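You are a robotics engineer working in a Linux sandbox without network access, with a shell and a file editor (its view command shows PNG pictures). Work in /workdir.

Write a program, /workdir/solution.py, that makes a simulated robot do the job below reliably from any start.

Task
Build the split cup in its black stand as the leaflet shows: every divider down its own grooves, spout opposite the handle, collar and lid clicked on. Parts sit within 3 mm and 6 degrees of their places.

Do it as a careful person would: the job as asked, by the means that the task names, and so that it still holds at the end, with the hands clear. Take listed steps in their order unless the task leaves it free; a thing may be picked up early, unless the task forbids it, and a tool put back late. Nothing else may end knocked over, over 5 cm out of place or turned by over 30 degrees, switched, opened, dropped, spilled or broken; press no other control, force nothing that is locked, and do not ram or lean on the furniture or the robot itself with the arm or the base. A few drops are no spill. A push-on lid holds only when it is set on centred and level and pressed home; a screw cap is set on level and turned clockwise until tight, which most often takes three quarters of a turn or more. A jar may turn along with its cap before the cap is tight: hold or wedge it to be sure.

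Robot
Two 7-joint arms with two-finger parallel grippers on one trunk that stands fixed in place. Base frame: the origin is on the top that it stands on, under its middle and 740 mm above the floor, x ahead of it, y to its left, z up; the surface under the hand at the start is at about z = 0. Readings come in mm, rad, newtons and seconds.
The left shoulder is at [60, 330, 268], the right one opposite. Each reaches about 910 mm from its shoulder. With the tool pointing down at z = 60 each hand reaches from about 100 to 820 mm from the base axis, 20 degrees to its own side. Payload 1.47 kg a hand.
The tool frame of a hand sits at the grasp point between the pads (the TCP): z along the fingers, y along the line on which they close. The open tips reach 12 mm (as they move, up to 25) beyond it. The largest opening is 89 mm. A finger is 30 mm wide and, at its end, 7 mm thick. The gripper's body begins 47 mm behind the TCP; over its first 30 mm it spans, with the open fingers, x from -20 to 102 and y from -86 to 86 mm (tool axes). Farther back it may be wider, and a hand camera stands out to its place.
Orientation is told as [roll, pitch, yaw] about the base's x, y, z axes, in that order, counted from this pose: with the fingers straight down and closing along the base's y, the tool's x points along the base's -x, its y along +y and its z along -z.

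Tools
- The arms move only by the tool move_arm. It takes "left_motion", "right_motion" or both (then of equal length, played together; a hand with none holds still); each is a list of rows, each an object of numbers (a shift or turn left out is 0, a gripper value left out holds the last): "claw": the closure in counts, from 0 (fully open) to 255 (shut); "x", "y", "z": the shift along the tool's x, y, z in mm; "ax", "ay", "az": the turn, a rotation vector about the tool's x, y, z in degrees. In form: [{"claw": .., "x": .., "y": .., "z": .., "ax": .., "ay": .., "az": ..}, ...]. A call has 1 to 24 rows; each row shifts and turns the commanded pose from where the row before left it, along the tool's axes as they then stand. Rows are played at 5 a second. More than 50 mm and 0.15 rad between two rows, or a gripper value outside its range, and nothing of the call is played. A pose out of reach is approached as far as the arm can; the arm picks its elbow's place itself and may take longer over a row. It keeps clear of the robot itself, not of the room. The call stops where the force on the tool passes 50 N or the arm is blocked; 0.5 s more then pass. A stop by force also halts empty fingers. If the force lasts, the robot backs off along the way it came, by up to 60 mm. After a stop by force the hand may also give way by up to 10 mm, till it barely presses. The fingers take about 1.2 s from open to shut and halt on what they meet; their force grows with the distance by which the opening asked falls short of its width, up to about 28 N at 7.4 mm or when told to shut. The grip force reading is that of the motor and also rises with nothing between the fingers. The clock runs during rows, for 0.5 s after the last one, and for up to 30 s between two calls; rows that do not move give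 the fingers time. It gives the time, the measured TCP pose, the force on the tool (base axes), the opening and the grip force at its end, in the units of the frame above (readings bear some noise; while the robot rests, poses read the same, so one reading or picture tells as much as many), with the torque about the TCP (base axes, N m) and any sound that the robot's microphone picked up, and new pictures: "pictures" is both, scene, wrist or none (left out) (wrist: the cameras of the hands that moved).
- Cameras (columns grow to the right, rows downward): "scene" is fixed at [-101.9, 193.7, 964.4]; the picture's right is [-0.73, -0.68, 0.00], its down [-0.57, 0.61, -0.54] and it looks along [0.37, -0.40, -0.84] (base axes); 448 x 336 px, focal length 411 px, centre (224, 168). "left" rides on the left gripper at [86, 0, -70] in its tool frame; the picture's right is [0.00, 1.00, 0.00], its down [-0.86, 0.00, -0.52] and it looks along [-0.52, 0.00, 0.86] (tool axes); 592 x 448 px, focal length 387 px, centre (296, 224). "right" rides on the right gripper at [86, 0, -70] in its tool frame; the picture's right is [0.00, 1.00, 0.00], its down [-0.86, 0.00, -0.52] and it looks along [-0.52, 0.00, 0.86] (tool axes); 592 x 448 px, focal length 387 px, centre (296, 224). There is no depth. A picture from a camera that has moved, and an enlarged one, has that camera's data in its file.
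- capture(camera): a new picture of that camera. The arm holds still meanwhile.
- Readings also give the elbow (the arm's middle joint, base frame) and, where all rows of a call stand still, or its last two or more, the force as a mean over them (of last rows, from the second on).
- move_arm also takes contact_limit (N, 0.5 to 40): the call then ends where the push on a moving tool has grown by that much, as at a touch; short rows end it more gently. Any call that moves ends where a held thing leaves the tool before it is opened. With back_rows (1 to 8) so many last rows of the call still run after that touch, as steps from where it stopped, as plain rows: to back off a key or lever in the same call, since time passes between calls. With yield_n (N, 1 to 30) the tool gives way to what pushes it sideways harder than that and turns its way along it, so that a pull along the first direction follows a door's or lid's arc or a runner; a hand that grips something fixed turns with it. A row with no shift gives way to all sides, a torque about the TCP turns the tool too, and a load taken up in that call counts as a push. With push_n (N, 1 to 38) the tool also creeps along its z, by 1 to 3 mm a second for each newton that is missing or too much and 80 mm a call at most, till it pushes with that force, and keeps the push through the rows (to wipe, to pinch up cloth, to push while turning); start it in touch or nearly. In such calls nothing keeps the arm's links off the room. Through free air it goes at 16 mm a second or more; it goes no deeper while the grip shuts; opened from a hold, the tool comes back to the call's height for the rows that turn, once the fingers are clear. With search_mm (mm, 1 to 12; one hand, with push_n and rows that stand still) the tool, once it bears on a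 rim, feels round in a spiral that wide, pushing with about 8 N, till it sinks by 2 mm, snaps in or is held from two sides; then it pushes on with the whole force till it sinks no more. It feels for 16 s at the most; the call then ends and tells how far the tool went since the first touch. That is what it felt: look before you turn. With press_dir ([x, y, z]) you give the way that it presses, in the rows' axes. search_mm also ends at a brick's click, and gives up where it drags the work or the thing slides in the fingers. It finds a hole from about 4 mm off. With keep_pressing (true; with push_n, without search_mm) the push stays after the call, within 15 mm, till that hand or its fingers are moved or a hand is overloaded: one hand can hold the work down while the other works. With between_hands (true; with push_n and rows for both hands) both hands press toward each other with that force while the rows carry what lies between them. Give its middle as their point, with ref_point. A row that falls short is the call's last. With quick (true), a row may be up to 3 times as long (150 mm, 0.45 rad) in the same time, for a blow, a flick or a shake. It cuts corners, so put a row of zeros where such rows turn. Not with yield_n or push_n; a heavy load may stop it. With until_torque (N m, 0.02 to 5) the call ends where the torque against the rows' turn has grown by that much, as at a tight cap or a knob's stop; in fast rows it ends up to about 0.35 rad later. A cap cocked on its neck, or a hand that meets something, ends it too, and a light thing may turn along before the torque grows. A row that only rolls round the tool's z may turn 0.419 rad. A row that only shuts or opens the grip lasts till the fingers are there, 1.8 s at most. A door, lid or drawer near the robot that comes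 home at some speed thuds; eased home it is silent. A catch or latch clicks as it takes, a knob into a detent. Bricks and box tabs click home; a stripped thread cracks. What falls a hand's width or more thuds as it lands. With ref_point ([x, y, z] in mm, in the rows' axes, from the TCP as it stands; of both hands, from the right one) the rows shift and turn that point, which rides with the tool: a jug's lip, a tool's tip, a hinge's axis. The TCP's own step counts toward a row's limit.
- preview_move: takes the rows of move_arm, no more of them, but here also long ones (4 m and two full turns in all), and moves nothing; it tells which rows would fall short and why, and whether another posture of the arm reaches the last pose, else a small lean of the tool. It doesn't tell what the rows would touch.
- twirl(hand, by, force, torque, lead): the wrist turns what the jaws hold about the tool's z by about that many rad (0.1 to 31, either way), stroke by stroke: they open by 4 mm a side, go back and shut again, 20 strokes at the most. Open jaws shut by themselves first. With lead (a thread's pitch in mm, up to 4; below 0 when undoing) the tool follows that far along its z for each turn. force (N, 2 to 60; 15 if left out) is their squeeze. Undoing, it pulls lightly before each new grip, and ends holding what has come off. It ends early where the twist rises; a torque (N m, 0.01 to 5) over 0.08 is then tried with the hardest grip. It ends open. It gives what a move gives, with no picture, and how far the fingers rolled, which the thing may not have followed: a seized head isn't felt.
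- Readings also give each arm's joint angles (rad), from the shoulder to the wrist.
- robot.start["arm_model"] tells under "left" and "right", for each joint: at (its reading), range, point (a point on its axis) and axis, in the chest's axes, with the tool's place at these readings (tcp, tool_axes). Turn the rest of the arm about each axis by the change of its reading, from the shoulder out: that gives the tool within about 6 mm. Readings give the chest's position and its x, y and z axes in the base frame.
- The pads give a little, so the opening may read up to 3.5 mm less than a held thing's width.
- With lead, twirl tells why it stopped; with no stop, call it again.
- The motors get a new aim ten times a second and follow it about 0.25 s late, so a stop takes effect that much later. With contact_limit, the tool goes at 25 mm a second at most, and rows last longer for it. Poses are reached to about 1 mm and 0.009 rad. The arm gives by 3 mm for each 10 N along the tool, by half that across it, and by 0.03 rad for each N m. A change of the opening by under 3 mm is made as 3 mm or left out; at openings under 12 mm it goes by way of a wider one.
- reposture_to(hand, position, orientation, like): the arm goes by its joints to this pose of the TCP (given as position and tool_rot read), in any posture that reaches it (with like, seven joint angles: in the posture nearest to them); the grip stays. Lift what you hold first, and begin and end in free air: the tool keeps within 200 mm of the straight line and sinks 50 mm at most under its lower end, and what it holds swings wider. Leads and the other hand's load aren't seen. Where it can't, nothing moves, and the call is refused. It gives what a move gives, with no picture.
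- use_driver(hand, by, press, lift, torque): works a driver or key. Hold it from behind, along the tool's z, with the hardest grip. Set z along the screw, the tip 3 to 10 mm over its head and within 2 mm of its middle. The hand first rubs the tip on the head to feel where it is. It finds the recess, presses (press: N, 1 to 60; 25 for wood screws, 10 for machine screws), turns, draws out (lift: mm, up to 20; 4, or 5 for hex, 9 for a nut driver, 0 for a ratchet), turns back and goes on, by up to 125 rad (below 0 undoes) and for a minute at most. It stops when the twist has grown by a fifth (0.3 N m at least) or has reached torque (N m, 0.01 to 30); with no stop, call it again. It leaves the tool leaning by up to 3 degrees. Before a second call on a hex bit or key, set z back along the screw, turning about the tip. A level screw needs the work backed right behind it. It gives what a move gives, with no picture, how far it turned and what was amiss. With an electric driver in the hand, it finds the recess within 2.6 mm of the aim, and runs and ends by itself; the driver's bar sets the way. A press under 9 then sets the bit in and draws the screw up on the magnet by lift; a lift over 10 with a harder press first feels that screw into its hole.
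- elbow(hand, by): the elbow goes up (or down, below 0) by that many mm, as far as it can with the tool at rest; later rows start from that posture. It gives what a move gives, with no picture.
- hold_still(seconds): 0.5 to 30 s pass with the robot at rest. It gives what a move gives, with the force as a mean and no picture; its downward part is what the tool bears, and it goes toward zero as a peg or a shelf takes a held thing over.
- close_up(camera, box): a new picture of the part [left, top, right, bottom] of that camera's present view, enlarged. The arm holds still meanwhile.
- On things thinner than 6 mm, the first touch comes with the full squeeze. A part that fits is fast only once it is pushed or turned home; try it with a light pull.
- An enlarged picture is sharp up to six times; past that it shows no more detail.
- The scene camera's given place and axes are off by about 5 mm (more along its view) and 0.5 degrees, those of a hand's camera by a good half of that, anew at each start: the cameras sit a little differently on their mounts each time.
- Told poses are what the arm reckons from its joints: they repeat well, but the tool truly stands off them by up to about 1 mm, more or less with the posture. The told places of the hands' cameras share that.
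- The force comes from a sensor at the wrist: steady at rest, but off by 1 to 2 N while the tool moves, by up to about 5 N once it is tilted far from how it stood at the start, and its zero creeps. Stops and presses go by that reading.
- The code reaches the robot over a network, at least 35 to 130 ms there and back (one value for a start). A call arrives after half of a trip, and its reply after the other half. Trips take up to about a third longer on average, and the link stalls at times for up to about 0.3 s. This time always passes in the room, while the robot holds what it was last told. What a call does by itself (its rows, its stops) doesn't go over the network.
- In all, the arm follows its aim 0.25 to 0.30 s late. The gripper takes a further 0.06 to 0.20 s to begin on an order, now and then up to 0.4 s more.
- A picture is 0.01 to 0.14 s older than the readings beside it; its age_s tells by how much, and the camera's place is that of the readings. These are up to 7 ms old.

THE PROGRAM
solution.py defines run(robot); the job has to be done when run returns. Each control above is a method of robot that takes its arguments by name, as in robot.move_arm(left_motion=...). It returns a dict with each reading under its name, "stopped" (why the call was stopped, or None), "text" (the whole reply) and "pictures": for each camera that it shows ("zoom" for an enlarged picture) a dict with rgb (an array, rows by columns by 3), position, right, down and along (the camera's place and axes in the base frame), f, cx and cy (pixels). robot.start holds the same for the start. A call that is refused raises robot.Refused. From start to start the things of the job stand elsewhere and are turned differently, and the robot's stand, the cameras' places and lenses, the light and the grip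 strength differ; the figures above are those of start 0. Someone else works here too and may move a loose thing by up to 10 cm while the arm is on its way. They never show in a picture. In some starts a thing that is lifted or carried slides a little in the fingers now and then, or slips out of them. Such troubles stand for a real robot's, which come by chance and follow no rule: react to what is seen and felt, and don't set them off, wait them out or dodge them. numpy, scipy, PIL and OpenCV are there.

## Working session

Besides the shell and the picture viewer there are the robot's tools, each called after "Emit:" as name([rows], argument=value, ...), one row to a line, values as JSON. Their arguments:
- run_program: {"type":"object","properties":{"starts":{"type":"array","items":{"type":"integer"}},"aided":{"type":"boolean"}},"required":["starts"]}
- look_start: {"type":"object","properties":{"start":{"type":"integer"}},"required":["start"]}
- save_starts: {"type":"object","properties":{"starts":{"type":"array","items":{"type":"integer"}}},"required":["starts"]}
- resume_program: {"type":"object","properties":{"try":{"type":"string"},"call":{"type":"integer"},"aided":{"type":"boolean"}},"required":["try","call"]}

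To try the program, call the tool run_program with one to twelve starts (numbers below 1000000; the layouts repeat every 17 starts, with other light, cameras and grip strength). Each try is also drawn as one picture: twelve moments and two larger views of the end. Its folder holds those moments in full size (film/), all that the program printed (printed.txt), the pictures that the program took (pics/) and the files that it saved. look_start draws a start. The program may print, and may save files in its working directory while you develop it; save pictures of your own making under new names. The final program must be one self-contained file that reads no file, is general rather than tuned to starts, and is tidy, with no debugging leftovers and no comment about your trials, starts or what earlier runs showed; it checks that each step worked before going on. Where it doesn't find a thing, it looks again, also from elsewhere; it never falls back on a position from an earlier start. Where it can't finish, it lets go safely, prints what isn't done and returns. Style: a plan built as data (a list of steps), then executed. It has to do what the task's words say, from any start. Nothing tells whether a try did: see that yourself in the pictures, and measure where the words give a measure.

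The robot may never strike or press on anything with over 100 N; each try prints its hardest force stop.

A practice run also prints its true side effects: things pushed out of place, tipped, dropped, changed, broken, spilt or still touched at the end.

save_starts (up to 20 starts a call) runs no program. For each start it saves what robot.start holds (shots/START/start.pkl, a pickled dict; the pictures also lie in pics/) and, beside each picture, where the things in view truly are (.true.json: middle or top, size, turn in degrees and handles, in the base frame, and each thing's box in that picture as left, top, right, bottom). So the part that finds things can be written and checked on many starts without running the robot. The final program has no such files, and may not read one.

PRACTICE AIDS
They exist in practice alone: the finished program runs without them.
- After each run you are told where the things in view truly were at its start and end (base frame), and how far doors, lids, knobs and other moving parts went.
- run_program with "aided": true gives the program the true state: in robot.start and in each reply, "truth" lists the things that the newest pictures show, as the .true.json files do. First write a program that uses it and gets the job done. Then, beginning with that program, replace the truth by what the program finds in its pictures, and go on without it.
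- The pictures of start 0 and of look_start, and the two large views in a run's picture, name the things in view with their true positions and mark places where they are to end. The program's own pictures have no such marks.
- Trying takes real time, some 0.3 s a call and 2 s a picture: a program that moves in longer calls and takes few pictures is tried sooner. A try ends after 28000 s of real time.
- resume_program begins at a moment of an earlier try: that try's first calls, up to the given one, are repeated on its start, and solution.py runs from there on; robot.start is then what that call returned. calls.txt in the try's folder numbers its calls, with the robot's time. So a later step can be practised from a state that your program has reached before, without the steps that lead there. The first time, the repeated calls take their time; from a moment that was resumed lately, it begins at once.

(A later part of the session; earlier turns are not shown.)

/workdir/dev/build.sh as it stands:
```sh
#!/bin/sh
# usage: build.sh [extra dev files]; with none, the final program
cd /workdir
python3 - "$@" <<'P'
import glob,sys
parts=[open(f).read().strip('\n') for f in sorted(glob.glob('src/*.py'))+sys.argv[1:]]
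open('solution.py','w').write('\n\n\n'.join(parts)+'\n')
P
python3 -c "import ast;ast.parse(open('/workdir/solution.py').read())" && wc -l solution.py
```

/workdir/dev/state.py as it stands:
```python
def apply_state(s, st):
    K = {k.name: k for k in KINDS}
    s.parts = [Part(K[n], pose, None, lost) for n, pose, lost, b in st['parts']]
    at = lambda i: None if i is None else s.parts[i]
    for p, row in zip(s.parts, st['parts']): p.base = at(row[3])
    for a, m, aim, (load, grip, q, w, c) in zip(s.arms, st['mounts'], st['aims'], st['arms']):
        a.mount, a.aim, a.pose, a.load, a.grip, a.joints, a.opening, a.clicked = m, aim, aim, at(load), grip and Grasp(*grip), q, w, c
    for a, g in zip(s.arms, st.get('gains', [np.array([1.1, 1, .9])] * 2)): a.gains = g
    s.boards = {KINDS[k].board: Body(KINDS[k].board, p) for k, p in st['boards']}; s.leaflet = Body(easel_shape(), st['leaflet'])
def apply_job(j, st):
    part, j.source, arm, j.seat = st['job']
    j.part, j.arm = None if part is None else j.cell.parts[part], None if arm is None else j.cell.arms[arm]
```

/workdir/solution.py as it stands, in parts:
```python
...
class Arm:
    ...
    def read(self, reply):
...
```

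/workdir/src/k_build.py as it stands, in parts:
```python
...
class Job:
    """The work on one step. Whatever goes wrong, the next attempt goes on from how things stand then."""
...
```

Emit:
resume_program(try="032_start234", call=488, aided=true)

```text
start 234: the program ran to its end; ended at 959 s after 72 calls; force stops 0; side effects: none; picture: runs/033_start234/film.png
truly, at the start (base frame, mm): cup stand middle [344.0, -161.0, 11.0], turned -38.0 degrees; split cup middle [392.0, -378.0, 46.0], turned -6.0 degrees; cup divider middle [434.0, 159.0, 47.0], turned -91.0 degrees; cup divider middle [432.0, 31.0, 47.0], turned -91.0 degrees; cup divider middle [342.0, 32.0, 47.0], turned -91.0 degrees; cup divider middle [344.0, 160.0, 47.0], turned -91.0 degrees; cup handle middle [291.0, -330.0, 25.0], turned 162.0 degrees; spout collar middle [225.0, -555.0, 24.0], turned -97.0 degrees; cup lid middle [383.0, -675.0, 23.0], turned -116.0 degrees; split cup leaflet middle [614.0, -253.0, 133.0], turned -86.0 degrees; parts board middle [342.0, 96.0, 14.0], turned -91.0 degrees; parts board middle [325.0, -530.0, 11.0], turned -91.0 degrees; second window handle middle [779.0, -543.0, 537.0], turned to 0.0 degrees (shut 0.0, open 90.0)
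truly, at the end (base frame, mm): cup stand middle [344.0, -161.0, 11.0], turned -38.0 degrees; split cup middle [349.0, -162.0, 52.0], turned 0.0 degrees; cup divider middle [345.0, -167.0, 54.0], turned 0.0 degrees; cup divider middle [345.0, -154.0, 54.0], turned 0.0 degrees; cup divider middle [344.0, -179.0, 54.0], turned 0.0 degrees; cup divider middle [345.0, -192.0, 54.0], turned 0.0 degrees; spout comb middle [217.0, -438.0, 26.0], turned -1.0 degrees; spout collar middle [327.0, -160.0, 100.0], turned 0.0 degrees; cup lid middle [383.0, -675.0, 23.0], turned -116.0 degrees; parts board middle [325.0, -530.0, 11.0], turned -91.0 degrees
truly, parts that move: second window handle turns from 0 (shut) to 90 (open) degrees: 0 at the start, 0 to 0 on the way, 0 at the end
```

```bash
cd /workdir; cut -c1-190 runs/033_start234/log.txt | grep -v "^\s*$" | head -40; cat > /tmp/l.py <<'E'
LAST_STEP=1
MAX_TRIES=99
Job.ATTEMPTS=3
E
python3 dev/resume.py 032_start231 1_1 /tmp/l.py
```

```text
[489 839s 474r] =========== STEP 8 collar attempt 0
[490 840s 475r]   right jump [ 366.1 -155.   342.8] yaw 29.8 z[ 0.28  0.16 -0.95] err [0.39 0.27 0.62] dq 0.01 w 88.7
[491 840s 476r] search collar d001_search.pkl
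[492 843s 477r]   right jump [ 285.3 -117.5  241.4] yaw 100.0 z[-0.    0.02 -1.  ] err [-0.38  0.38 -0.52] dq 0.0 w 88.7
[493 843s 510r] recognise collar [ 297. -183.   57.] -> [ 324.  -181.5   68.3] yaw -22.8 z[-0.62 -0.68  0.39] score 0.96 214 d002_rec_collar.pkl
[494 875s 523r]   right jump [ 243.9 -154.7  247.3] yaw 152.0 z[-0.02  0.01 -1.  ] err [-0.67 -0.33  0.08] dq 0.01 w 88.7
[495 875s 524r]   inspect -> [ 324.  -181.5   68.3] yaw -22.9 z[-0.62 -0.68  0.38] 0.95 [0.95 0.95]
[495 875s 524r] GRASP collar right 3 width 7.3 cost 20 [ 316.8 -242.8   53.6] yaw -3.4 z[ 0.34  0.74 -0.58]
[497 879s 527r]   right jump [ 286.4 -324.2  164. ] yaw -38.0 z[ 0.36  0.73 -0.58] err [ 0.13 -0.49 -0.07] dq 0.03 w 88.7
[498 881s 528r]   right move [ 286.4 -324.2  135.4] err [ 0.13 -0.29 -0.33] [ 0.11 -0.17  0.1 ] f [ 0.9 -0.5 -0.7] w 88.7 {'contact_limit': 8}
[499 881s 528r] sight collar [ 1.   -0.21  0.19 -0.07 -0.27 -0.16] [0.95] d003_sight_collar.pkl
[500 883s 529r]   right opening 27.3 -> 26.7 f [ 1.  -0.6 -0.7]
[501 884s 530r]   right move [ 286.4 -324.2  147.4] err [ 0.33  0.11 -0.06] [ 0.03 -0.02  0.07] f [ 1.4 -0.4 -1.1] w 26.7 
[502 884s 530r] REFUSED reposture_to {'hand': 'right', 'position': [299.8668343651459, -280.4155624570169, 148.57249777198106], 'orientation': [-0.8686844380282392, 0.476084582703979, 3.0758
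[503 884s 530r] REFUSED reposture_to {'hand': 'right', 'position': [299.8668343651459, -280.4155624570169, 148.57249777198106], 'orientation': [-0.8686844380282392, 0.476084582703979, 3.0758
[503 884s 530r] TROUBLE Refused('it found no way there; nothing moved') <- fetch pick travel jump jump send
[504 884s 530r]    truth (302, -186, 63, -23, 67)
[504 884s 530r] =========== STEP 8 collar attempt 1
[504 884s 531r] GRASP collar right 44 width 7.3 cost 20 [ 316.3 -200.1  129.1] yaw -25.0 z[ 0.34  0.87 -0.35]
[505 887s 533r]   right jump [ 286.4 -318.9  148.5] yaw -3.7 z[ 0.36  0.87 -0.33] err [-0.13  0.01 -0.07] dq 0.04 w 26.7
[506 888s 533r]   right move [ 286.4 -318.9  145.9] err [-0.43  0.31  0.44] [-0.17 -0.14 -0.14] f [ 1.5 -0.7 -0.8] w 26.7 {'contact_limit': 8}
[507 890s 534r]   right opening 88.8 -> 88.7 f [ 1.4 -0.6 -1. ]
[508 890s 535r] sight collar [-0.42  0.77  0.01  0.04  0.14  0.06] [0.96] d004_sight_collar.pkl
[509 892s 535r]   right opening 27.3 -> 26.7 f [ 1.4 -0.6 -1. ]
[510 893s 536r]   right move [ 286.4 -318.9  148.1] err [ 0.17 -0.19 -0.39] [ 0.11  0.14 -0.13] f [ 1.4 -0.8 -1.1] w 26.7 
[511 893s 536r] REFUSED reposture_to {'hand': 'right', 'position': [298.8290179599583, -243.14922104303668, 154.54688339999666], 'orientation': [-1.2100548731084606, -0.16625029275327874, 2.
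[513 894s 537r] REFUSED reposture_to {'hand': 'right', 'position': [298.8290179599583, -243.14922104303668, 154.54688339999666], 'orientation': [-1.2100548731084606, -0.16625029275327874, 2.
[513 894s 537r] TROUBLE Refused('it found no way there; nothing moved') <- fetch pick travel jump jump send
[514 894s 537r]    truth (302, -186, 63, -23, 67)
[514 894s 537r] =========== STEP 8 collar attempt 2
[514 894s 538r] GRASP collar right 62 width 7.3 cost 35 [ 289.6 -179.3  123. ] yaw 8.3 z[ 0.1   0.73 -0.67]
[515 896s 539r]   right move [ 297.  -280.8  153.9] err [ 0.26 -0.32  0.04] [-0.03  0.05 -0.04] f [ 1.6 -0.6 -1.3] w 26.7 
[516 898s 540r]   right jump [ 323.9 -317.4  148.6] yaw -31.2 z[ 0.12  0.72 -0.68] err [ 0.04 -0.3   0.74] dq 0.02 w 26.7
[517 899s 540r]   right move [ 323.9 -317.4  146.5] err [-0.06 -0.4   0.37] [ 0.14 -0.1  -0.07] f [ 0.9 -0.1 -0.7] w 26.7 {'contact_limit': 8}
[518 901s 541r]   right opening 88.8 -> 88.4 f [ 0.8 -0.1 -0.8]
[519 901s 542r] sight collar [ 0.15 -0.62  0.12 -0.09  0.01 -0.05] [0.94] d005_sight_collar.pkl
[520 903s 543r]   right opening 27.3 -> 27.5 f [ 0.9 -0.2 -0.8]
[521 904s 543r]   right move [ 323.9 -317.4  148.5] err [-0.06 -0.1   0.51] [ 0.19 -0.01 -0.15] f [ 0.9 -0.2 -0.6] w 27.5 
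[522 905s 544r]   right jump [ 284.8 -216.4  156.4] yaw 8.3 z[ 0.1   0.73 -0.67] err [ 0.04  0.65 -0.14] dq 0.02 w 27.5
[523 905s 545r] sight collar [-0.14  0.19 -0.28  0.11 -0.04  0.03] [0.93 0.97] d006_sight_collar.pkl
2128 solution.py
032_start231 call 122
```

Emit:
resume_program(try="032_start231", call=122, aided=true)

```text
start 231: the program ran to its end; ended at 573 s after 102 calls; force stops 0; side effects: none; picture: runs/034_start231/film.png
truly, at the start (base frame, mm): cup stand middle [372.0, -157.0, 11.0], turned 175.0 degrees; split cup middle [298.0, -418.0, 49.0], turned 90.0 degrees; cup divider middle [449.0, 164.0, 47.0], turned -90.0 degrees; cup divider middle [269.0, 36.0, 47.0], turned -90.0 degrees; cup divider middle [269.0, 164.0, 47.0], turned -90.0 degrees; cup divider middle [449.0, 36.0, 47.0], turned -90.0 degrees; cup divider middle [359.0, 36.0, 47.0], turned -90.0 degrees; cup divider middle [359.0, 164.0, 47.0], turned -90.0 degrees; cup handle middle [556.0, -545.0, 25.0], turned 8.0 degrees; spout comb middle [222.0, -431.0, 26.0], turned -6.0 degrees; spout collar middle [164.0, -616.0, 20.0], turned 53.0 degrees; cup lid middle [409.0, -702.0, 22.0], turned 129.0 degrees; parts board middle [358.0, 100.0, 14.0], turned -90.0 degrees; parts board middle [321.0, -532.0, 11.0], turned -96.0 degrees; split cup leaflet middle [619.0, -225.0, 133.0], turned -90.0 degrees
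truly, at the end (base frame, mm): cup stand middle [372.0, -157.0, 11.0], turned 175.0 degrees; split cup middle [376.0, -158.0, 52.0], turned 0.0 degrees; cup divider middle [449.0, 164.0, 47.0], turned -90.0 degrees; cup divider middle [269.0, 36.0, 47.0], turned -90.0 degrees; cup divider middle [269.0, 164.0, 47.0], turned -90.0 degrees; cup divider middle [449.0, 36.0, 47.0], turned -90.0 degrees; cup divider middle [376.0, -153.0, 44.0], turned -80.0 degrees; cup divider middle [359.0, 164.0, 47.0], turned -90.0 degrees; cup handle middle [556.0, -545.0, 25.0], turned 8.0 degrees; spout comb middle [222.0, -431.0, 26.0], turned -6.0 degrees; spout collar middle [164.0, -616.0, 20.0], turned 53.0 degrees; cup lid middle [409.0, -702.0, 22.0], turned 129.0 degrees; parts board middle [321.0, -532.0, 11.0], turned -96.0 degrees
Not built in, because the orange divider is caught in the cup: orange divider, yellow divider, pink divider, pink divider, yellow divider, orange divider, handle, collar, comb, lid
```

```bash
cd /workdir; sh dev/build.sh; awk 'length>120 {print FILENAME": "FNR}' solution.py; cat > /tmp/u.py <<'E'
import ast,collections,re
src=open('/workdir/solution.py').read(); t=ast.parse(src)
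words=collections.Counter(re.findall(r'[A-Za-z_]\w*',re.sub(r'"""[\s\S]*?"""|#.*','',src)))
defs=set()
for n in ast.walk(t):
    if isinstance(n,(ast.FunctionDef,ast.ClassDef)): defs.add(n.name)
    if isinstance(n,ast.Name) and isinstance(n.ctx,ast.Store): defs.add(n.id)
    if isinstance(n,ast.Attribute) and isinstance(n.ctx,ast.Store): defs.add(n.attr)
    if isinstance(n,ast.arg): defs.add(n.arg)
    if isinstance(n,ast.alias): defs.add(n.asname or n.name)
print('used once:',[d for d in defs if words[d]<2])
for f in ast.walk(t):
    if isinstance(f,ast.FunctionDef):
        st={n.id for n in ast.walk(f) if isinstance(n,ast.Name) and isinstance(n.ctx,ast.Store)}|{a.arg for a in f.args.args}
        ld={n.id for n in ast.walk(f) if isinstance(n,ast.Name) and isinstance(n.ctx,ast.Load)}
        if st-ld-{'_','self'}: print(f.name,st-ld-{'_','self'})
E
python3 /tmp/u.py; grep -n -i -E "print\(|open\(|truth|pickle|debug|trial|todo|sleep|start [0-9]" solution.py
```

```text
1975 solution.py
used once: ['__post_init__']
1971:            print(f'Not built in, because {trouble}:', ', '.join(step.kind.name for step in PLAN[done:]))
```

Emit:
run_program(starts=[300,301,302,303,304,305,306,307,308,309], aided=false)

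```text
start 300: the program ran to its end; ended at 663 s after 431 calls; force stops 0; side effects: none; picture: runs/035_start300/film.png
truly, at the start (base frame, mm): cup stand middle [358.0, -179.0, 11.0], turned 81.0 degrees; split cup middle [348.0, -410.0, 46.0], turned 39.0 degrees; cup divider middle [449.0, 164.0, 47.0], turned -90.0 degrees; cup divider middle [269.0, 36.0, 47.0], turned -90.0 degrees; cup divider middle [449.0, 36.0, 47.0], turned -90.0 degrees; cup divider middle [359.0, 36.0, 47.0], turned -90.0 degrees; cup divider middle [359.0, 164.0, 47.0], turned -90.0 degrees; cup handle middle [137.0, -254.0, 25.0], turned -35.0 degrees; spout comb middle [245.0, -486.0, 26.0], turned 4.0 degrees; spout collar middle [220.0, -676.0, 22.0], turned -139.0 degrees; cup lid middle [422.0, -639.0, 25.0], turned 97.0 degrees; split cup leaflet middle [620.0, -201.0, 133.0], turned -93.0 degrees; parts board middle [358.0, 100.0, 14.0], turned -90.0 degrees; parts board middle [361.0, -568.0, 11.0], turned -86.0 degrees
truly, at the end (base frame, mm): cup stand middle [358.0, -179.0, 11.0], turned 81.0 degrees; split cup middle [363.0, -180.0, 52.0], turned -1.0 degrees; cup divider middle [359.0, -184.0, 54.0], turned -1.0 degrees; cup divider middle [359.0, -172.0, 54.0], turned -1.0 degrees; cup divider middle [360.0, -159.0, 54.0], turned -1.0 degrees; cup divider middle [358.0, -197.0, 54.0], turned -1.0 degrees; cup divider middle [358.0, -209.0, 54.0], turned -1.0 degrees; cup divider middle [360.0, -147.0, 54.0], turned -1.0 degrees; cup handle middle [433.0, -179.0, 55.0], turned -1.0 degrees; spout comb middle [286.0, -177.0, 112.0], turned 180.0 degrees; spout collar middle [341.0, -178.0, 100.0], turned 0.0 degrees; cup lid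 middle [359.0, -178.0, 124.0], turned 161.0 degrees; parts board middle [361.0, -568.0, 11.0], turned -86.0 degrees

start 301: the program ran to its end; ended at 677 s after 427 calls; force stops 0; side effects: none; picture: runs/035_start301/film.png
truly, at the start (base frame, mm): cup stand middle [360.0, -168.0, 11.0], turned 121.0 degrees; split cup middle [408.0, -367.0, 46.0], turned 61.0 degrees; cup divider middle [442.0, 170.0, 47.0], turned -88.0 degrees; cup divider middle [262.0, 165.0, 47.0], turned -88.0 degrees; cup divider middle [446.0, 42.0, 47.0], turned -88.0 degrees; cup divider middle [356.0, 40.0, 47.0], turned -88.0 degrees; cup divider middle [352.0, 168.0, 47.0], turned -88.0 degrees; cup handle middle [408.0, -723.0, 25.0], turned 122.0 degrees; spout comb middle [248.0, -430.0, 26.0], turned 0.0 degrees; spout collar middle [252.0, -620.0, 24.0], turned 107.0 degrees; cup lid middle [450.0, -553.0, 25.0], turned -134.0 degrees; parts board middle [353.0, 104.0, 14.0], turned -88.0 degrees; split cup leaflet middle [627.0, -178.0, 133.0], turned -89.0 degrees; parts board middle [358.0, -520.0, 11.0], turned -90.0 degrees
truly, at the end (base frame, mm): cup stand middle [360.0, -168.0, 11.0], turned 121.0 degrees; split cup middle [365.0, -169.0, 52.0], turned -2.0 degrees; cup divider middle [361.0, -173.0, 54.0], turned -2.0 degrees; cup divider middle [361.0, -161.0, 54.0], turned -2.0 degrees; cup divider middle [361.0, -148.0, 54.0], turned -2.0 degrees; cup divider middle [360.0, -186.0, 54.0], turned -2.0 degrees; cup divider middle [361.0, -136.0, 54.0], turned -2.0 degrees; cup divider middle [360.0, -198.0, 54.0], turned -2.0 degrees; cup handle middle [434.0, -170.0, 55.0], turned -2.0 degrees; spout comb middle [288.0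, -164.0, 112.0], turned 178.0 degrees; spout collar middle [343.0, -167.0, 100.0], turned -2.0 degrees; cup lid middle [361.0, -167.0, 124.0], turned -74.0 degrees; parts board middle [358.0, -520.0, 11.0], turned -90.0 degrees

start 302: the program ran to its end; ended at 693 s after 427 calls; force stops 0; side effects: none; picture: runs/035_start302/film.png
truly, at the start (base frame, mm): cup stand middle [344.0, -161.0, 11.0], turned -38.0 degrees; split cup middle [392.0, -378.0, 46.0], turned -6.0 degrees; cup divider middle [434.0, 159.0, 47.0], turned -91.0 degrees; cup divider middle [252.0, 34.0, 47.0], turned -91.0 degrees; cup divider middle [254.0, 162.0, 47.0], turned -91.0 degrees; cup divider middle [432.0, 31.0, 47.0], turned -91.0 degrees; cup divider middle [342.0, 32.0, 47.0], turned -91.0 degrees; cup divider middle [344.0, 160.0, 47.0], turned -91.0 degrees; cup handle middle [291.0, -330.0, 25.0], turned 162.0 degrees; cup lid middle [383.0, -675.0, 23.0], turned -116.0 degrees; parts board middle [325.0, -530.0, 11.0], turned -91.0 degrees; parts board middle [342.0, 96.0, 14.0], turned -91.0 degrees; split cup leaflet middle [614.0, -253.0, 133.0], turned -86.0 degrees
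truly, at the end (base frame, mm): cup stand middle [344.0, -161.0, 11.0], turned -38.0 degrees; split cup middle [349.0, -162.0, 52.0], turned 0.0 degrees; cup divider middle [345.0, -167.0, 54.0], turned 0.0 degrees; cup divider middle [345.0, -155.0, 54.0], turned 0.0 degrees; cup divider middle [344.0, -142.0, 54.0], turned 0.0 degrees; cup divider middle [345.0, -180.0, 54.0], turned 0.0 degrees; cup divider middle [345.0, -192.0, 54.0], turned 0.0 degrees; cup divider middle [345.0, -130.0, 54.0], turned 0.0 degrees; cup handle middle [419.0, -162.0, 55.0], turned 0.0 degrees; spout comb middle [272.0, -160.0, 112.0], turned 180.0 degrees; spout collar middle [327.0, -161.0, 100.0], turned 0.0 degrees; cup lid middle [345.0, -161.0, 124.0], turned -26.0 degrees; parts board middle [325.0, -530.0, 11.0], turned -91.0 degrees

start 303: the program ran to its end; ended at 687 s after 457 calls; force stops 0; side effects: none; picture: runs/035_start303/film.png
truly, at the start (base frame, mm): cup stand middle [370.0, -214.0, 11.0], turned -7.0 degrees; split cup middle [389.0, -451.0, 49.0], turned -151.0 degrees; cup divider middle [449.0, 164.0, 47.0], turned -90.0 degrees; cup divider middle [449.0, 36.0, 47.0], turned -90.0 degrees; cup divider middle [359.0, 36.0, 47.0], turned -90.0 degrees; cup divider middle [359.0, 164.0, 47.0], turned -90.0 degrees; cup handle middle [352.0, -338.0, 25.0], turned -98.0 degrees; spout comb middle [224.0, -436.0, 26.0], turned -14.0 degrees; spout collar middle [158.0, -639.0, 19.0], turned 43.0 degrees; cup lid middle [391.0, -724.0, 23.0], turned -93.0 degrees; parts board middle [308.0, -551.0, 11.0], turned -104.0 degrees; split cup leaflet middle [615.0, -170.0, 133.0], turned -93.0 degrees; parts board middle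 [358.0, 100.0, 14.0], turned -90.0 degrees
truly, at the end (base frame, mm): cup stand middle [371.0, -214.0, 11.0], turned -7.0 degrees; split cup middle [367.0, -212.0, 52.0], turned -180.0 degrees; cup divider middle [372.0, -207.0, 54.0], turned 0.0 degrees; cup divider middle [372.0, -220.0, 54.0], turned 0.0 degrees; cup divider middle [372.0, -232.0, 54.0], turned 0.0 degrees; cup divider middle [372.0, -195.0, 54.0], turned 0.0 degrees; cup divider middle [372.0, -182.0, 54.0], turned 0.0 degrees; cup divider middle [372.0, -245.0, 54.0], turned 0.0 degrees; cup handle middle [298.0, -214.0, 55.0], turned -180.0 degrees; spout comb middle [444.0, -213.0, 112.0], turned -180.0 degrees; spout collar middle [389.0, -213.0, 100.0], turned -180.0 degrees; cup lid middle [371.0, -213.0, 124.0], turned 1.0 degrees; parts board middle [308.0, -551.0, 11.0], turned -104.0 degrees
truly, parts that move: second window handle turns from 0 (shut) to 90 (open) degrees: 0 at the start, 0 to 0 on the way, 0 at the end

start 304: the program ran to its end; ended at 669 s after 428 calls; force stops 0; side effects: none; picture: runs/035_start304/film.png
truly, at the start (base frame, mm): cup stand middle [357.0, -208.0, 11.0], turned -25.0 degrees; split cup middle [376.0, -456.0, 49.0], turned -50.0 degrees; cup divider middle [431.0, 161.0, 47.0], turned -90.0 degrees; cup divider middle [252.0, 32.0, 47.0], turned -90.0 degrees; cup divider middle [251.0, 160.0, 47.0], turned -90.0 degrees; cup divider middle [432.0, 33.0, 47.0], turned -90.0 degrees; cup divider middle [342.0, 32.0, 47.0], turned -90.0 degrees; cup divider middle [341.0, 160.0, 47.0], turned -90.0 degrees; cup handle middle [324.0, -335.0, 25.0], turned 34.0 degrees; spout collar middle [231.0, -549.0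, 24.0], turned 101.0 degrees; cup lid middle [430.0, -622.0, 25.0], turned 61.0 degrees; split cup leaflet middle [618.0, -216.0, 133.0], turned -92.0 degrees; parts board middle [340.0, 96.0, 14.0], turned -90.0 degrees; parts board middle [338.0, -527.0, 11.0], turned -85.0 degrees
truly, at the end (base frame, mm): cup stand middle [357.0, -208.0, 11.0], turned -25.0 degrees; split cup middle [362.0, -210.0, 52.0], turned -1.0 degrees; cup divider middle [358.0, -214.0, 54.0], turned -1.0 degrees; cup divider middle [359.0, -202.0, 54.0], turned -1.0 degrees; cup divider middle [359.0, -190.0, 54.0], turned -1.0 degrees; cup divider middle [358.0, -227.0, 54.0], turned -1.0 degrees; cup divider middle [359.0, -177.0, 54.0], turned -1.0 degrees; cup divider middle [358.0, -240.0, 54.0], turned -1.0 degrees; cup handle middle [432.0, -210.0, 55.0], turned -1.0 degrees; spout comb middle [285.0, -207.0, 112.0], turned 179.0 degrees; spout collar middle [340.0, -208.0, 100.0], turned -1.0 degrees; cup lid middle [358.0, -208.0, 124.0], turned 115.0 degrees; parts board middle [338.0, -527.0, 11.0], turned -85.0 degrees

start 305: the program ran to its end; ended at 771 s after 485 calls; force stops 0; side effects: none; picture: runs/035_start305/film.png
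truly, at the start (base frame, mm): cup stand middle [349.0, -170.0, 11.0], turned -10.0 degrees; split cup middle [392.0, -343.0, 47.0], turned -28.0 degrees; cup divider middle [449.0, 164.0, 47.0], turned -90.0 degrees; cup divider middle [269.0, 36.0, 47.0], turned -90.0 degrees; cup divider middle [269.0, 164.0, 47.0], turned -90.0 degrees; cup divider middle [449.0, 36.0, 47.0], turned -90.0 degrees; cup divider middle [359.0, 36.0, 47.0], turned -90.0 degrees; cup divider middle [359.0, 164.0, 47.0], turned -90.0 degrees; spout comb middle [236.0, -384.0, 26.0], turned -5.0 degrees; spout collar middle [241.0, -504.0, 24.0], turned 44.0 degrees; cup lid middle [479.0, -511.0, 25.0], turned 11.0 degrees; parts board middle [358.0, 100.0, 14.0], turned -90.0 degrees; parts board middle [337.0, -483.0, 11.0], turned -95.0 degrees; split cup leaflet middle [627.0, -215.0, 133.0], turned -92.0 degrees
truly, at the end (base frame, mm): cup stand middle [349.0, -170.0, 11.0], turned -10.0 degrees; split cup middle [354.0, -171.0, 52.0], turned -1.0 degrees; cup divider middle [351.0, -176.0, 54.0], turned -1.0 degrees; cup divider middle [350.0, -163.0, 54.0], turned -1.0 degrees; cup divider middle [350.0, -151.0, 54.0], turned -1.0 degrees; cup divider middle [349.0, -188.0, 54.0], turned -1.0 degrees; cup divider middle [349.0, -201.0, 54.0], turned -1.0 degrees; cup divider middle [351.0, -138.0, 54.0], turned -1.0 degrees; cup handle middle [424.0, -172.0, 55.0], turned -1.0 degrees; spout comb middle [277.0, -167.0, 112.0], turned 178.0 degrees; spout collar middle [332.0, -169.0, 100.0], turned -2.0 degrees; cup lid middle [350.0, -170.0, 124.0], turned 70.0 degrees; parts board middle [337.0, -483.0, 11.0], turned -95.0 degrees

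start 306: the program ran to its end; ended at 1144 s after 620 calls; force stops 0; side effects: none; picture: runs/035_start306/film.png
truly, at the start (base frame, mm): cup stand middle [394.0, -205.0, 11.0], turned -26.0 degrees; split cup middle [197.0, -288.0, 40.0], turned 101.0 degrees; cup divider middle [449.0, 164.0, 47.0], turned -90.0 degrees; cup divider middle [269.0, 36.0, 47.0], turned -90.0 degrees; cup divider middle [269.0, 164.0, 47.0], turned -90.0 degrees; cup divider middle [449.0, 36.0, 47.0], turned -90.0 degrees; cup divider middle [359.0, 36.0, 47.0], turned -90.0 degrees; cup divider middle [359.0, 164.0, 47.0], turned -90.0 degrees; cup handle middle [325.0, -453.0, 34.0], turned 157.0 degrees; spout comb middle [220.0, -453.0, 26.0], turned 4.0 degrees; spout collar middle [264.0, -692.0, 20.0], turned 156.0 degrees; cup lid middle [493.0, -634.0, 23.0], turned 32.0 degrees; parts board middle [335.0, -535.0, 11.0], turned -86.0 degrees; split cup leaflet middle [615.0, -217.0, 133.0], turned -93.0 degrees; parts board middle [358.0, 100.0, 14.0], turned -90.0 degrees
truly, at the end (base frame, mm): cup stand middle [394.0, -205.0, 11.0], turned -26.0 degrees; split cup middle [399.0, -206.0, 52.0], turned 0.0 degrees; cup divider middle [395.0, -211.0, 54.0], turned 0.0 degrees; cup divider middle [395.0, -198.0, 54.0], turned 0.0 degrees; cup divider middle [395.0, -186.0, 54.0], turned 0.0 degrees; cup divider middle [394.0, -223.0, 54.0], turned 0.0 degrees; cup divider middle [395.0, -236.0, 54.0], turned 0.0 degrees; cup divider middle [396.0, -173.0, 54.0], turned 0.0 degrees; cup handle middle [468.0, -205.0, 55.0], turned 0.0 degrees; spout comb middle [321.0, -204.0, 112.0], turned 180.0 degrees; spout collar middle [377.0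, -204.0, 100.0], turned 0.0 degrees; cup lid middle [395.0, -204.0, 124.0], turned 28.0 degrees; parts board middle [335.0, -535.0, 11.0], turned -86.0 degrees

start 307: the program ran to its end; ended at 680 s after 458 calls; force stops 0; side effects: none; picture: runs/035_start307/film.png
truly, at the start (base frame, mm): cup stand middle [365.0, -196.0, 11.0], turned 43.0 degrees; split cup middle [366.0, -429.0, 49.0], turned -96.0 degrees; cup divider middle [444.0, 164.0, 47.0], turned -91.0 degrees; cup divider middle [262.0, 38.0, 47.0], turned -91.0 degrees; cup divider middle [264.0, 166.0, 47.0], turned -91.0 degrees; cup divider middle [442.0, 36.0, 47.0], turned -91.0 degrees; cup divider middle [352.0, 37.0, 47.0], turned -91.0 degrees; cup divider middle [354.0, 165.0, 47.0], turned -91.0 degrees; cup handle middle [103.0, -204.0, 25.0], turned 55.0 degrees; spout collar middle [162.0, -582.0, 23.0], turned -116.0 degrees; cup lid middle [414.0, -638.0, 25.0], turned -55.0 degrees; parts board middle [310.0, -525.0, 11.0], turned -92.0 degrees; split cup leaflet middle [617.0, -202.0, 133.0], turned -89.0 degrees; parts board middle [352.0, 101.0, 14.0], turned -91.0 degrees
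truly, at the end (base frame, mm): cup stand middle [365.0, -196.0, 11.0], turned 43.0 degrees; split cup middle [370.0, -197.0, 52.0], turned 0.0 degrees; cup divider middle [367.0, -202.0, 54.0], turned 0.0 degrees; cup divider middle [366.0, -190.0, 54.0], turned 0.0 degrees; cup divider middle [366.0, -177.0, 54.0], turned 0.0 degrees; cup divider middle [366.0, -215.0, 54.0], turned 0.0 degrees; cup divider middle [367.0, -227.0, 54.0], turned 1.0 degrees; cup divider middle [366.0, -165.0, 54.0], turned 0.0 degrees; cup handle middle [440.0, -195.0, 55.0], turned 0.0 degrees; spout comb middle [293.0, -196.0, 112.0], turned -179.0 degrees; spout collar middle [348.0, -196.0, 100.0], turned 1.0 degrees; cup lid middle [366.0, -196.0, 124.0], turned 5.0 degrees; parts board middle [310.0, -525.0, 11.0], turned -92.0 degrees

start 308: the program ran to its end; ended at 889 s after 670 calls; force stops 0; side effects: none; picture: runs/035_start308/film.png
truly, at the start (base frame, mm): cup stand middle [375.0, -182.0, 11.0], turned -48.0 degrees; split cup middle [407.0, -422.0, 49.0], turned -51.0 degrees; cup divider middle [449.0, 164.0, 47.0], turned -90.0 degrees; cup divider middle [269.0, 36.0, 47.0], turned -90.0 degrees; cup divider middle [269.0, 164.0, 47.0], turned -90.0 degrees; cup divider middle [449.0, 36.0, 47.0], turned -90.0 degrees; cup divider middle [359.0, 36.0, 47.0], turned -90.0 degrees; cup divider middle [359.0, 164.0, 47.0], turned -90.0 degrees; cup handle middle [176.0, -359.0, 7.0], turned 44.0 degrees; spout collar middle [151.0, -601.0, 19.0], turned 43.0 degrees; cup lid middle [358.0, -660.0, 25.0], turned 72.0 degrees; parts board middle [358.0, 100.0, 14.0], turned -90.0 degrees; parts board middle [322.0, -522.0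, 11.0], turned -103.0 degrees; split cup leaflet middle [620.0, -172.0, 133.0], turned -86.0 degrees
truly, at the end (base frame, mm): cup stand middle [375.0, -182.0, 11.0], turned -48.0 degrees; split cup middle [380.0, -183.0, 52.0], turned -3.0 degrees; cup divider middle [376.0, -187.0, 54.0], turned -3.0 degrees; cup divider middle [377.0, -175.0, 54.0], turned -3.0 degrees; cup divider middle [377.0, -162.0, 54.0], turned -3.0 degrees; cup divider middle [375.0, -200.0, 54.0], turned -3.0 degrees; cup divider middle [377.0, -150.0, 54.0], turned -3.0 degrees; cup divider middle [375.0, -212.0, 54.0], turned -3.0 degrees; cup handle middle [450.0, -185.0, 55.0], turned -3.0 degrees; spout comb middle [304.0, -178.0, 112.0], turned 177.0 degrees; spout collar middle [358.0, -180.0, 100.0], turned -3.0 degrees; cup lid middle [376.0, -181.0, 124.0], turned 163.0 degrees; parts board middle [322.0, -522.0, 11.0], turned -103.0 degrees

start 309: the program ran to its end; ended at 707 s after 465 calls; force stops 0; side effects: none; picture: runs/035_start309/film.png
truly, at the start (base frame, mm): cup stand middle [383.0, -167.0, 11.0], turned -72.0 degrees; split cup middle [154.0, -120.0, 40.0], turned 121.0 degrees; cup divider middle [435.0, 270.0, 47.0], turned -87.0 degrees; cup divider middle [262.0, 133.0, 47.0], turned -87.0 degrees; cup divider middle [255.0, 260.0, 47.0], turned -87.0 degrees; cup divider middle [442.0, 142.0, 47.0], turned -87.0 degrees; cup divider middle [352.0, 137.0, 47.0], turned -87.0 degrees; cup divider middle [345.0, 265.0, 47.0], turned -87.0 degrees; cup handle middle [457.0, -461.0, 34.0], turned -136.0 degrees; spout comb middle [245.0, -370.0, 26.0], turned 0.0 degrees; spout collar middle [222.0, -571.0, 20.0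], turned 81.0 degrees; cup lid middle [430.0, -600.0, 23.0], turned -132.0 degrees; split cup leaflet middle [629.0, -121.0, 133.0], turned -90.0 degrees; parts board middle [347.0, 201.0, 14.0], turned -87.0 degrees; parts board middle [355.0, -460.0, 11.0], turned -90.0 degrees
truly, at the end (base frame, mm): cup stand middle [383.0, -167.0, 11.0], turned -72.0 degrees; split cup middle [388.0, -168.0, 52.0], turned 2.0 degrees; cup divider middle [385.0, -173.0, 54.0], turned 2.0 degrees; cup divider middle [384.0, -160.0, 54.0], turned 2.0 degrees; cup divider middle [384.0, -148.0, 54.0], turned 2.0 degrees; cup divider middle [385.0, -186.0, 54.0], turned 2.0 degrees; cup divider middle [382.0, -135.0, 54.0], turned 2.0 degrees; cup divider middle [385.0, -198.0, 54.0], turned 2.0 degrees; cup handle middle [458.0, -164.0, 55.0], turned 2.0 degrees; spout comb middle [312.0, -169.0, 112.0], turned -178.0 degrees; spout collar middle [367.0, -167.0, 100.0], turned 2.0 degrees; cup lid middle [384.0, -167.0, 124.0], turned -45.0 degrees; parts board middle [355.0, -460.0, 11.0], turned -90.0 degrees
```

```bash
cd /workdir; cp solution.py /tmp/final_035.py; ls runs/035_start306 runs/035_start306/film; head -c 900 runs/035_start306/calls.txt; echo; for d in runs/035_*; do echo $d "printed: $(wc -c < $d/printed.txt)" "left:$(grep -c -i 'left the tool' $d/calls.txt) thud:$(grep -c -i thud $d/calls.txt) snap:$(grep -c -i -E 'snap|click' $d/calls.txt) refused:$(grep -c -i refus $d/calls.txt)"; done
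```

```text
runs/035_start306:
calls.txt
film
film.png
pics
printed.txt
solution.py

runs/035_start306/film:
00_0s.png
01_41s.png
02_77s.png
03_121s.png
04_176s.png
05_248s.png
06_362s.png
07_509s.png
08_705s.png
09_869s.png
10_1015s.png
11_1144s.png
1 3.1 s reposture_to
2 5.2 s reposture_to
3 7.2 s reposture_to
4 8.1 s move_arm
5 8.2 s capture
6 10.1 s reposture_to
7 11.0 s move_arm
8 11.1 s capture
9 13.0 s reposture_to
10 13.9 s move_arm
11 14.0 s capture
12 16.1 s reposture_to
13 18.3 s reposture_to
14 19.8 s reposture_to
15 20.7 s move_arm
16 20.8 s capture
17 22.9 s reposture_to
18 23.8 s move_arm
19 23.9 s capture
20 25.8 s reposture_to
21 26.6 s move_arm
22 26.7 s capture
23 34.4 s reposture_to
24 34.5 s close_up
25 41.4 s reposture_to
26 43.2 s reposture_to
27 46.5 s reposture_to
28 49.3 s reposture_to
29 54.5 s move_arm
30 54.8 s close_up
31 60.8 s reposture_to
32 61.0 s close_up
33 64.7 s reposture_to
34 66.5 s reposture_to
35 68.2 s reposture_to
36 70.2 s reposture_to
37 71.9 s reposture_to
38 72.0 s close_up
39 77.3 s reposture_to
40 79.7 s reposture_to
41 79.8 s close_up
42 84.6 s reposture_to
43 87.1 s reposture_to
44 
runs/035_start300 printed: 0 left:0 thud:0 snap:0 refused:0
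runs/035_start301 printed: 0 left:0 thud:0 snap:0 refused:0
runs/035_start302 printed: 0 left:0 thud:0 snap:0 refused:0
runs/035_start303 printed: 0 left:0 thud:0 snap:0 refused:0
runs/035_start304 printed: 0 left:0 thud:0 snap:0 refused:0
runs/035_start305 printed: 0 left:0 thud:0 snap:0 refused:0
runs/035_start306 printed: 0 left:0 thud:0 snap:0 refused:0
runs/035_start307 printed: 0 left:0 thud:0 snap:0 refused:0
runs/035_start308 printed: 0 left:0 thud:0 snap:0 refused:0
runs/035_start309 printed: 0 left:0 thud:0 snap:0 refused:0
```

View /workdir/runs/035_start306/film.png

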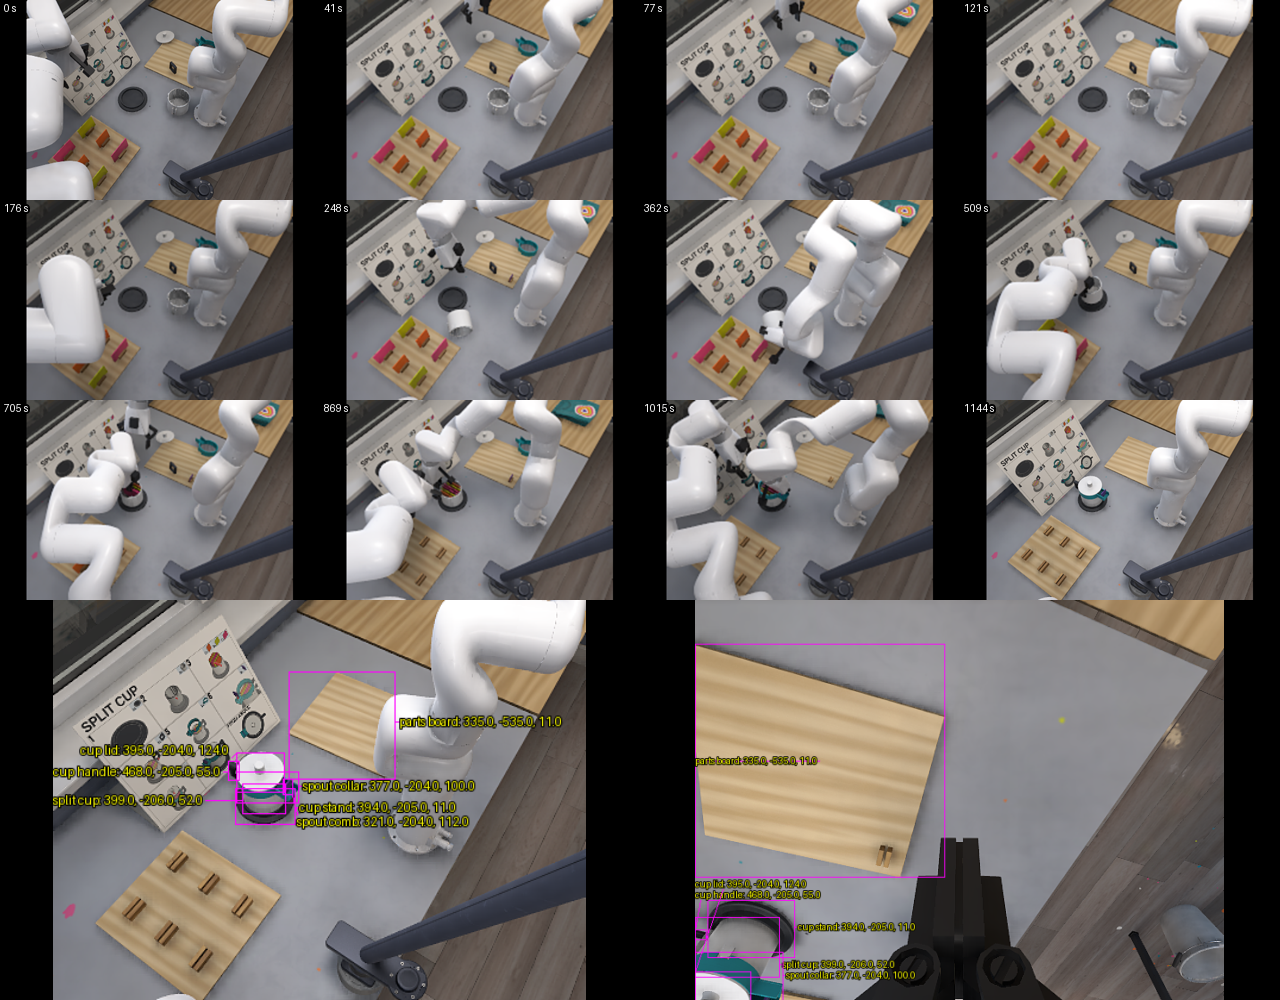

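```bash
cd /workdir; cat runs/035_*/calls.txt | cut -d' ' -f4- | sort | uniq -c | sort -rn | cut -c1-150 | head -12; for d in runs/035_*; do echo $d "wide pictures after the survey:" $(awk '$4=="capture"{n++; if(n>6) printf "%s(%ss) ",$1,$2}' $d/calls.txt); done; ls runs/035_start306/pics | head -20; ls runs/035_start306/pics | wc -l
```

```text
   2424 move_arm
   1221 reposture_to
   1140 close_up
     82 capture
runs/035_start300 wide pictures after the survey:
runs/035_start301 wide pictures after the survey:
runs/035_start302 wide pictures after the survey:
runs/035_start303 wide pictures after the survey:
runs/035_start304 wide pictures after the survey:
runs/035_start305 wide pictures after the survey: 66(121.1s) 69(123.9s) 72(126.6s) 77(133.8s) 80(136.6s) 83(139.4s) 97(177.4s) 100(180.4s) 103(183.2s) 106(186.0s) 112(196.0s) 115(199.0s) 118(201.8s) 121(204.6s)
runs/035_start306 wide pictures after the survey: 86(171.7s) 89(174.6s) 92(177.6s) 97(185.2s) 100(188.1s) 103(191.2s) 129(252.5s) 574(1066.4s)
runs/035_start307 wide pictures after the survey:
runs/035_start308 wide pictures after the survey:
runs/035_start309 wide pictures after the survey:
000_left.json
000_left.png
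000_right.json
000_right.png
000_scene.json
000_scene.png
006_left.json
006_left.png
010_left.json
010_left.png
013_left.json
013_left.png
019_right.json
019_right.png
023_right.json
023_right.png
026_right.json
026_right.png
029_zoom.json
029_zoom.png
296
```

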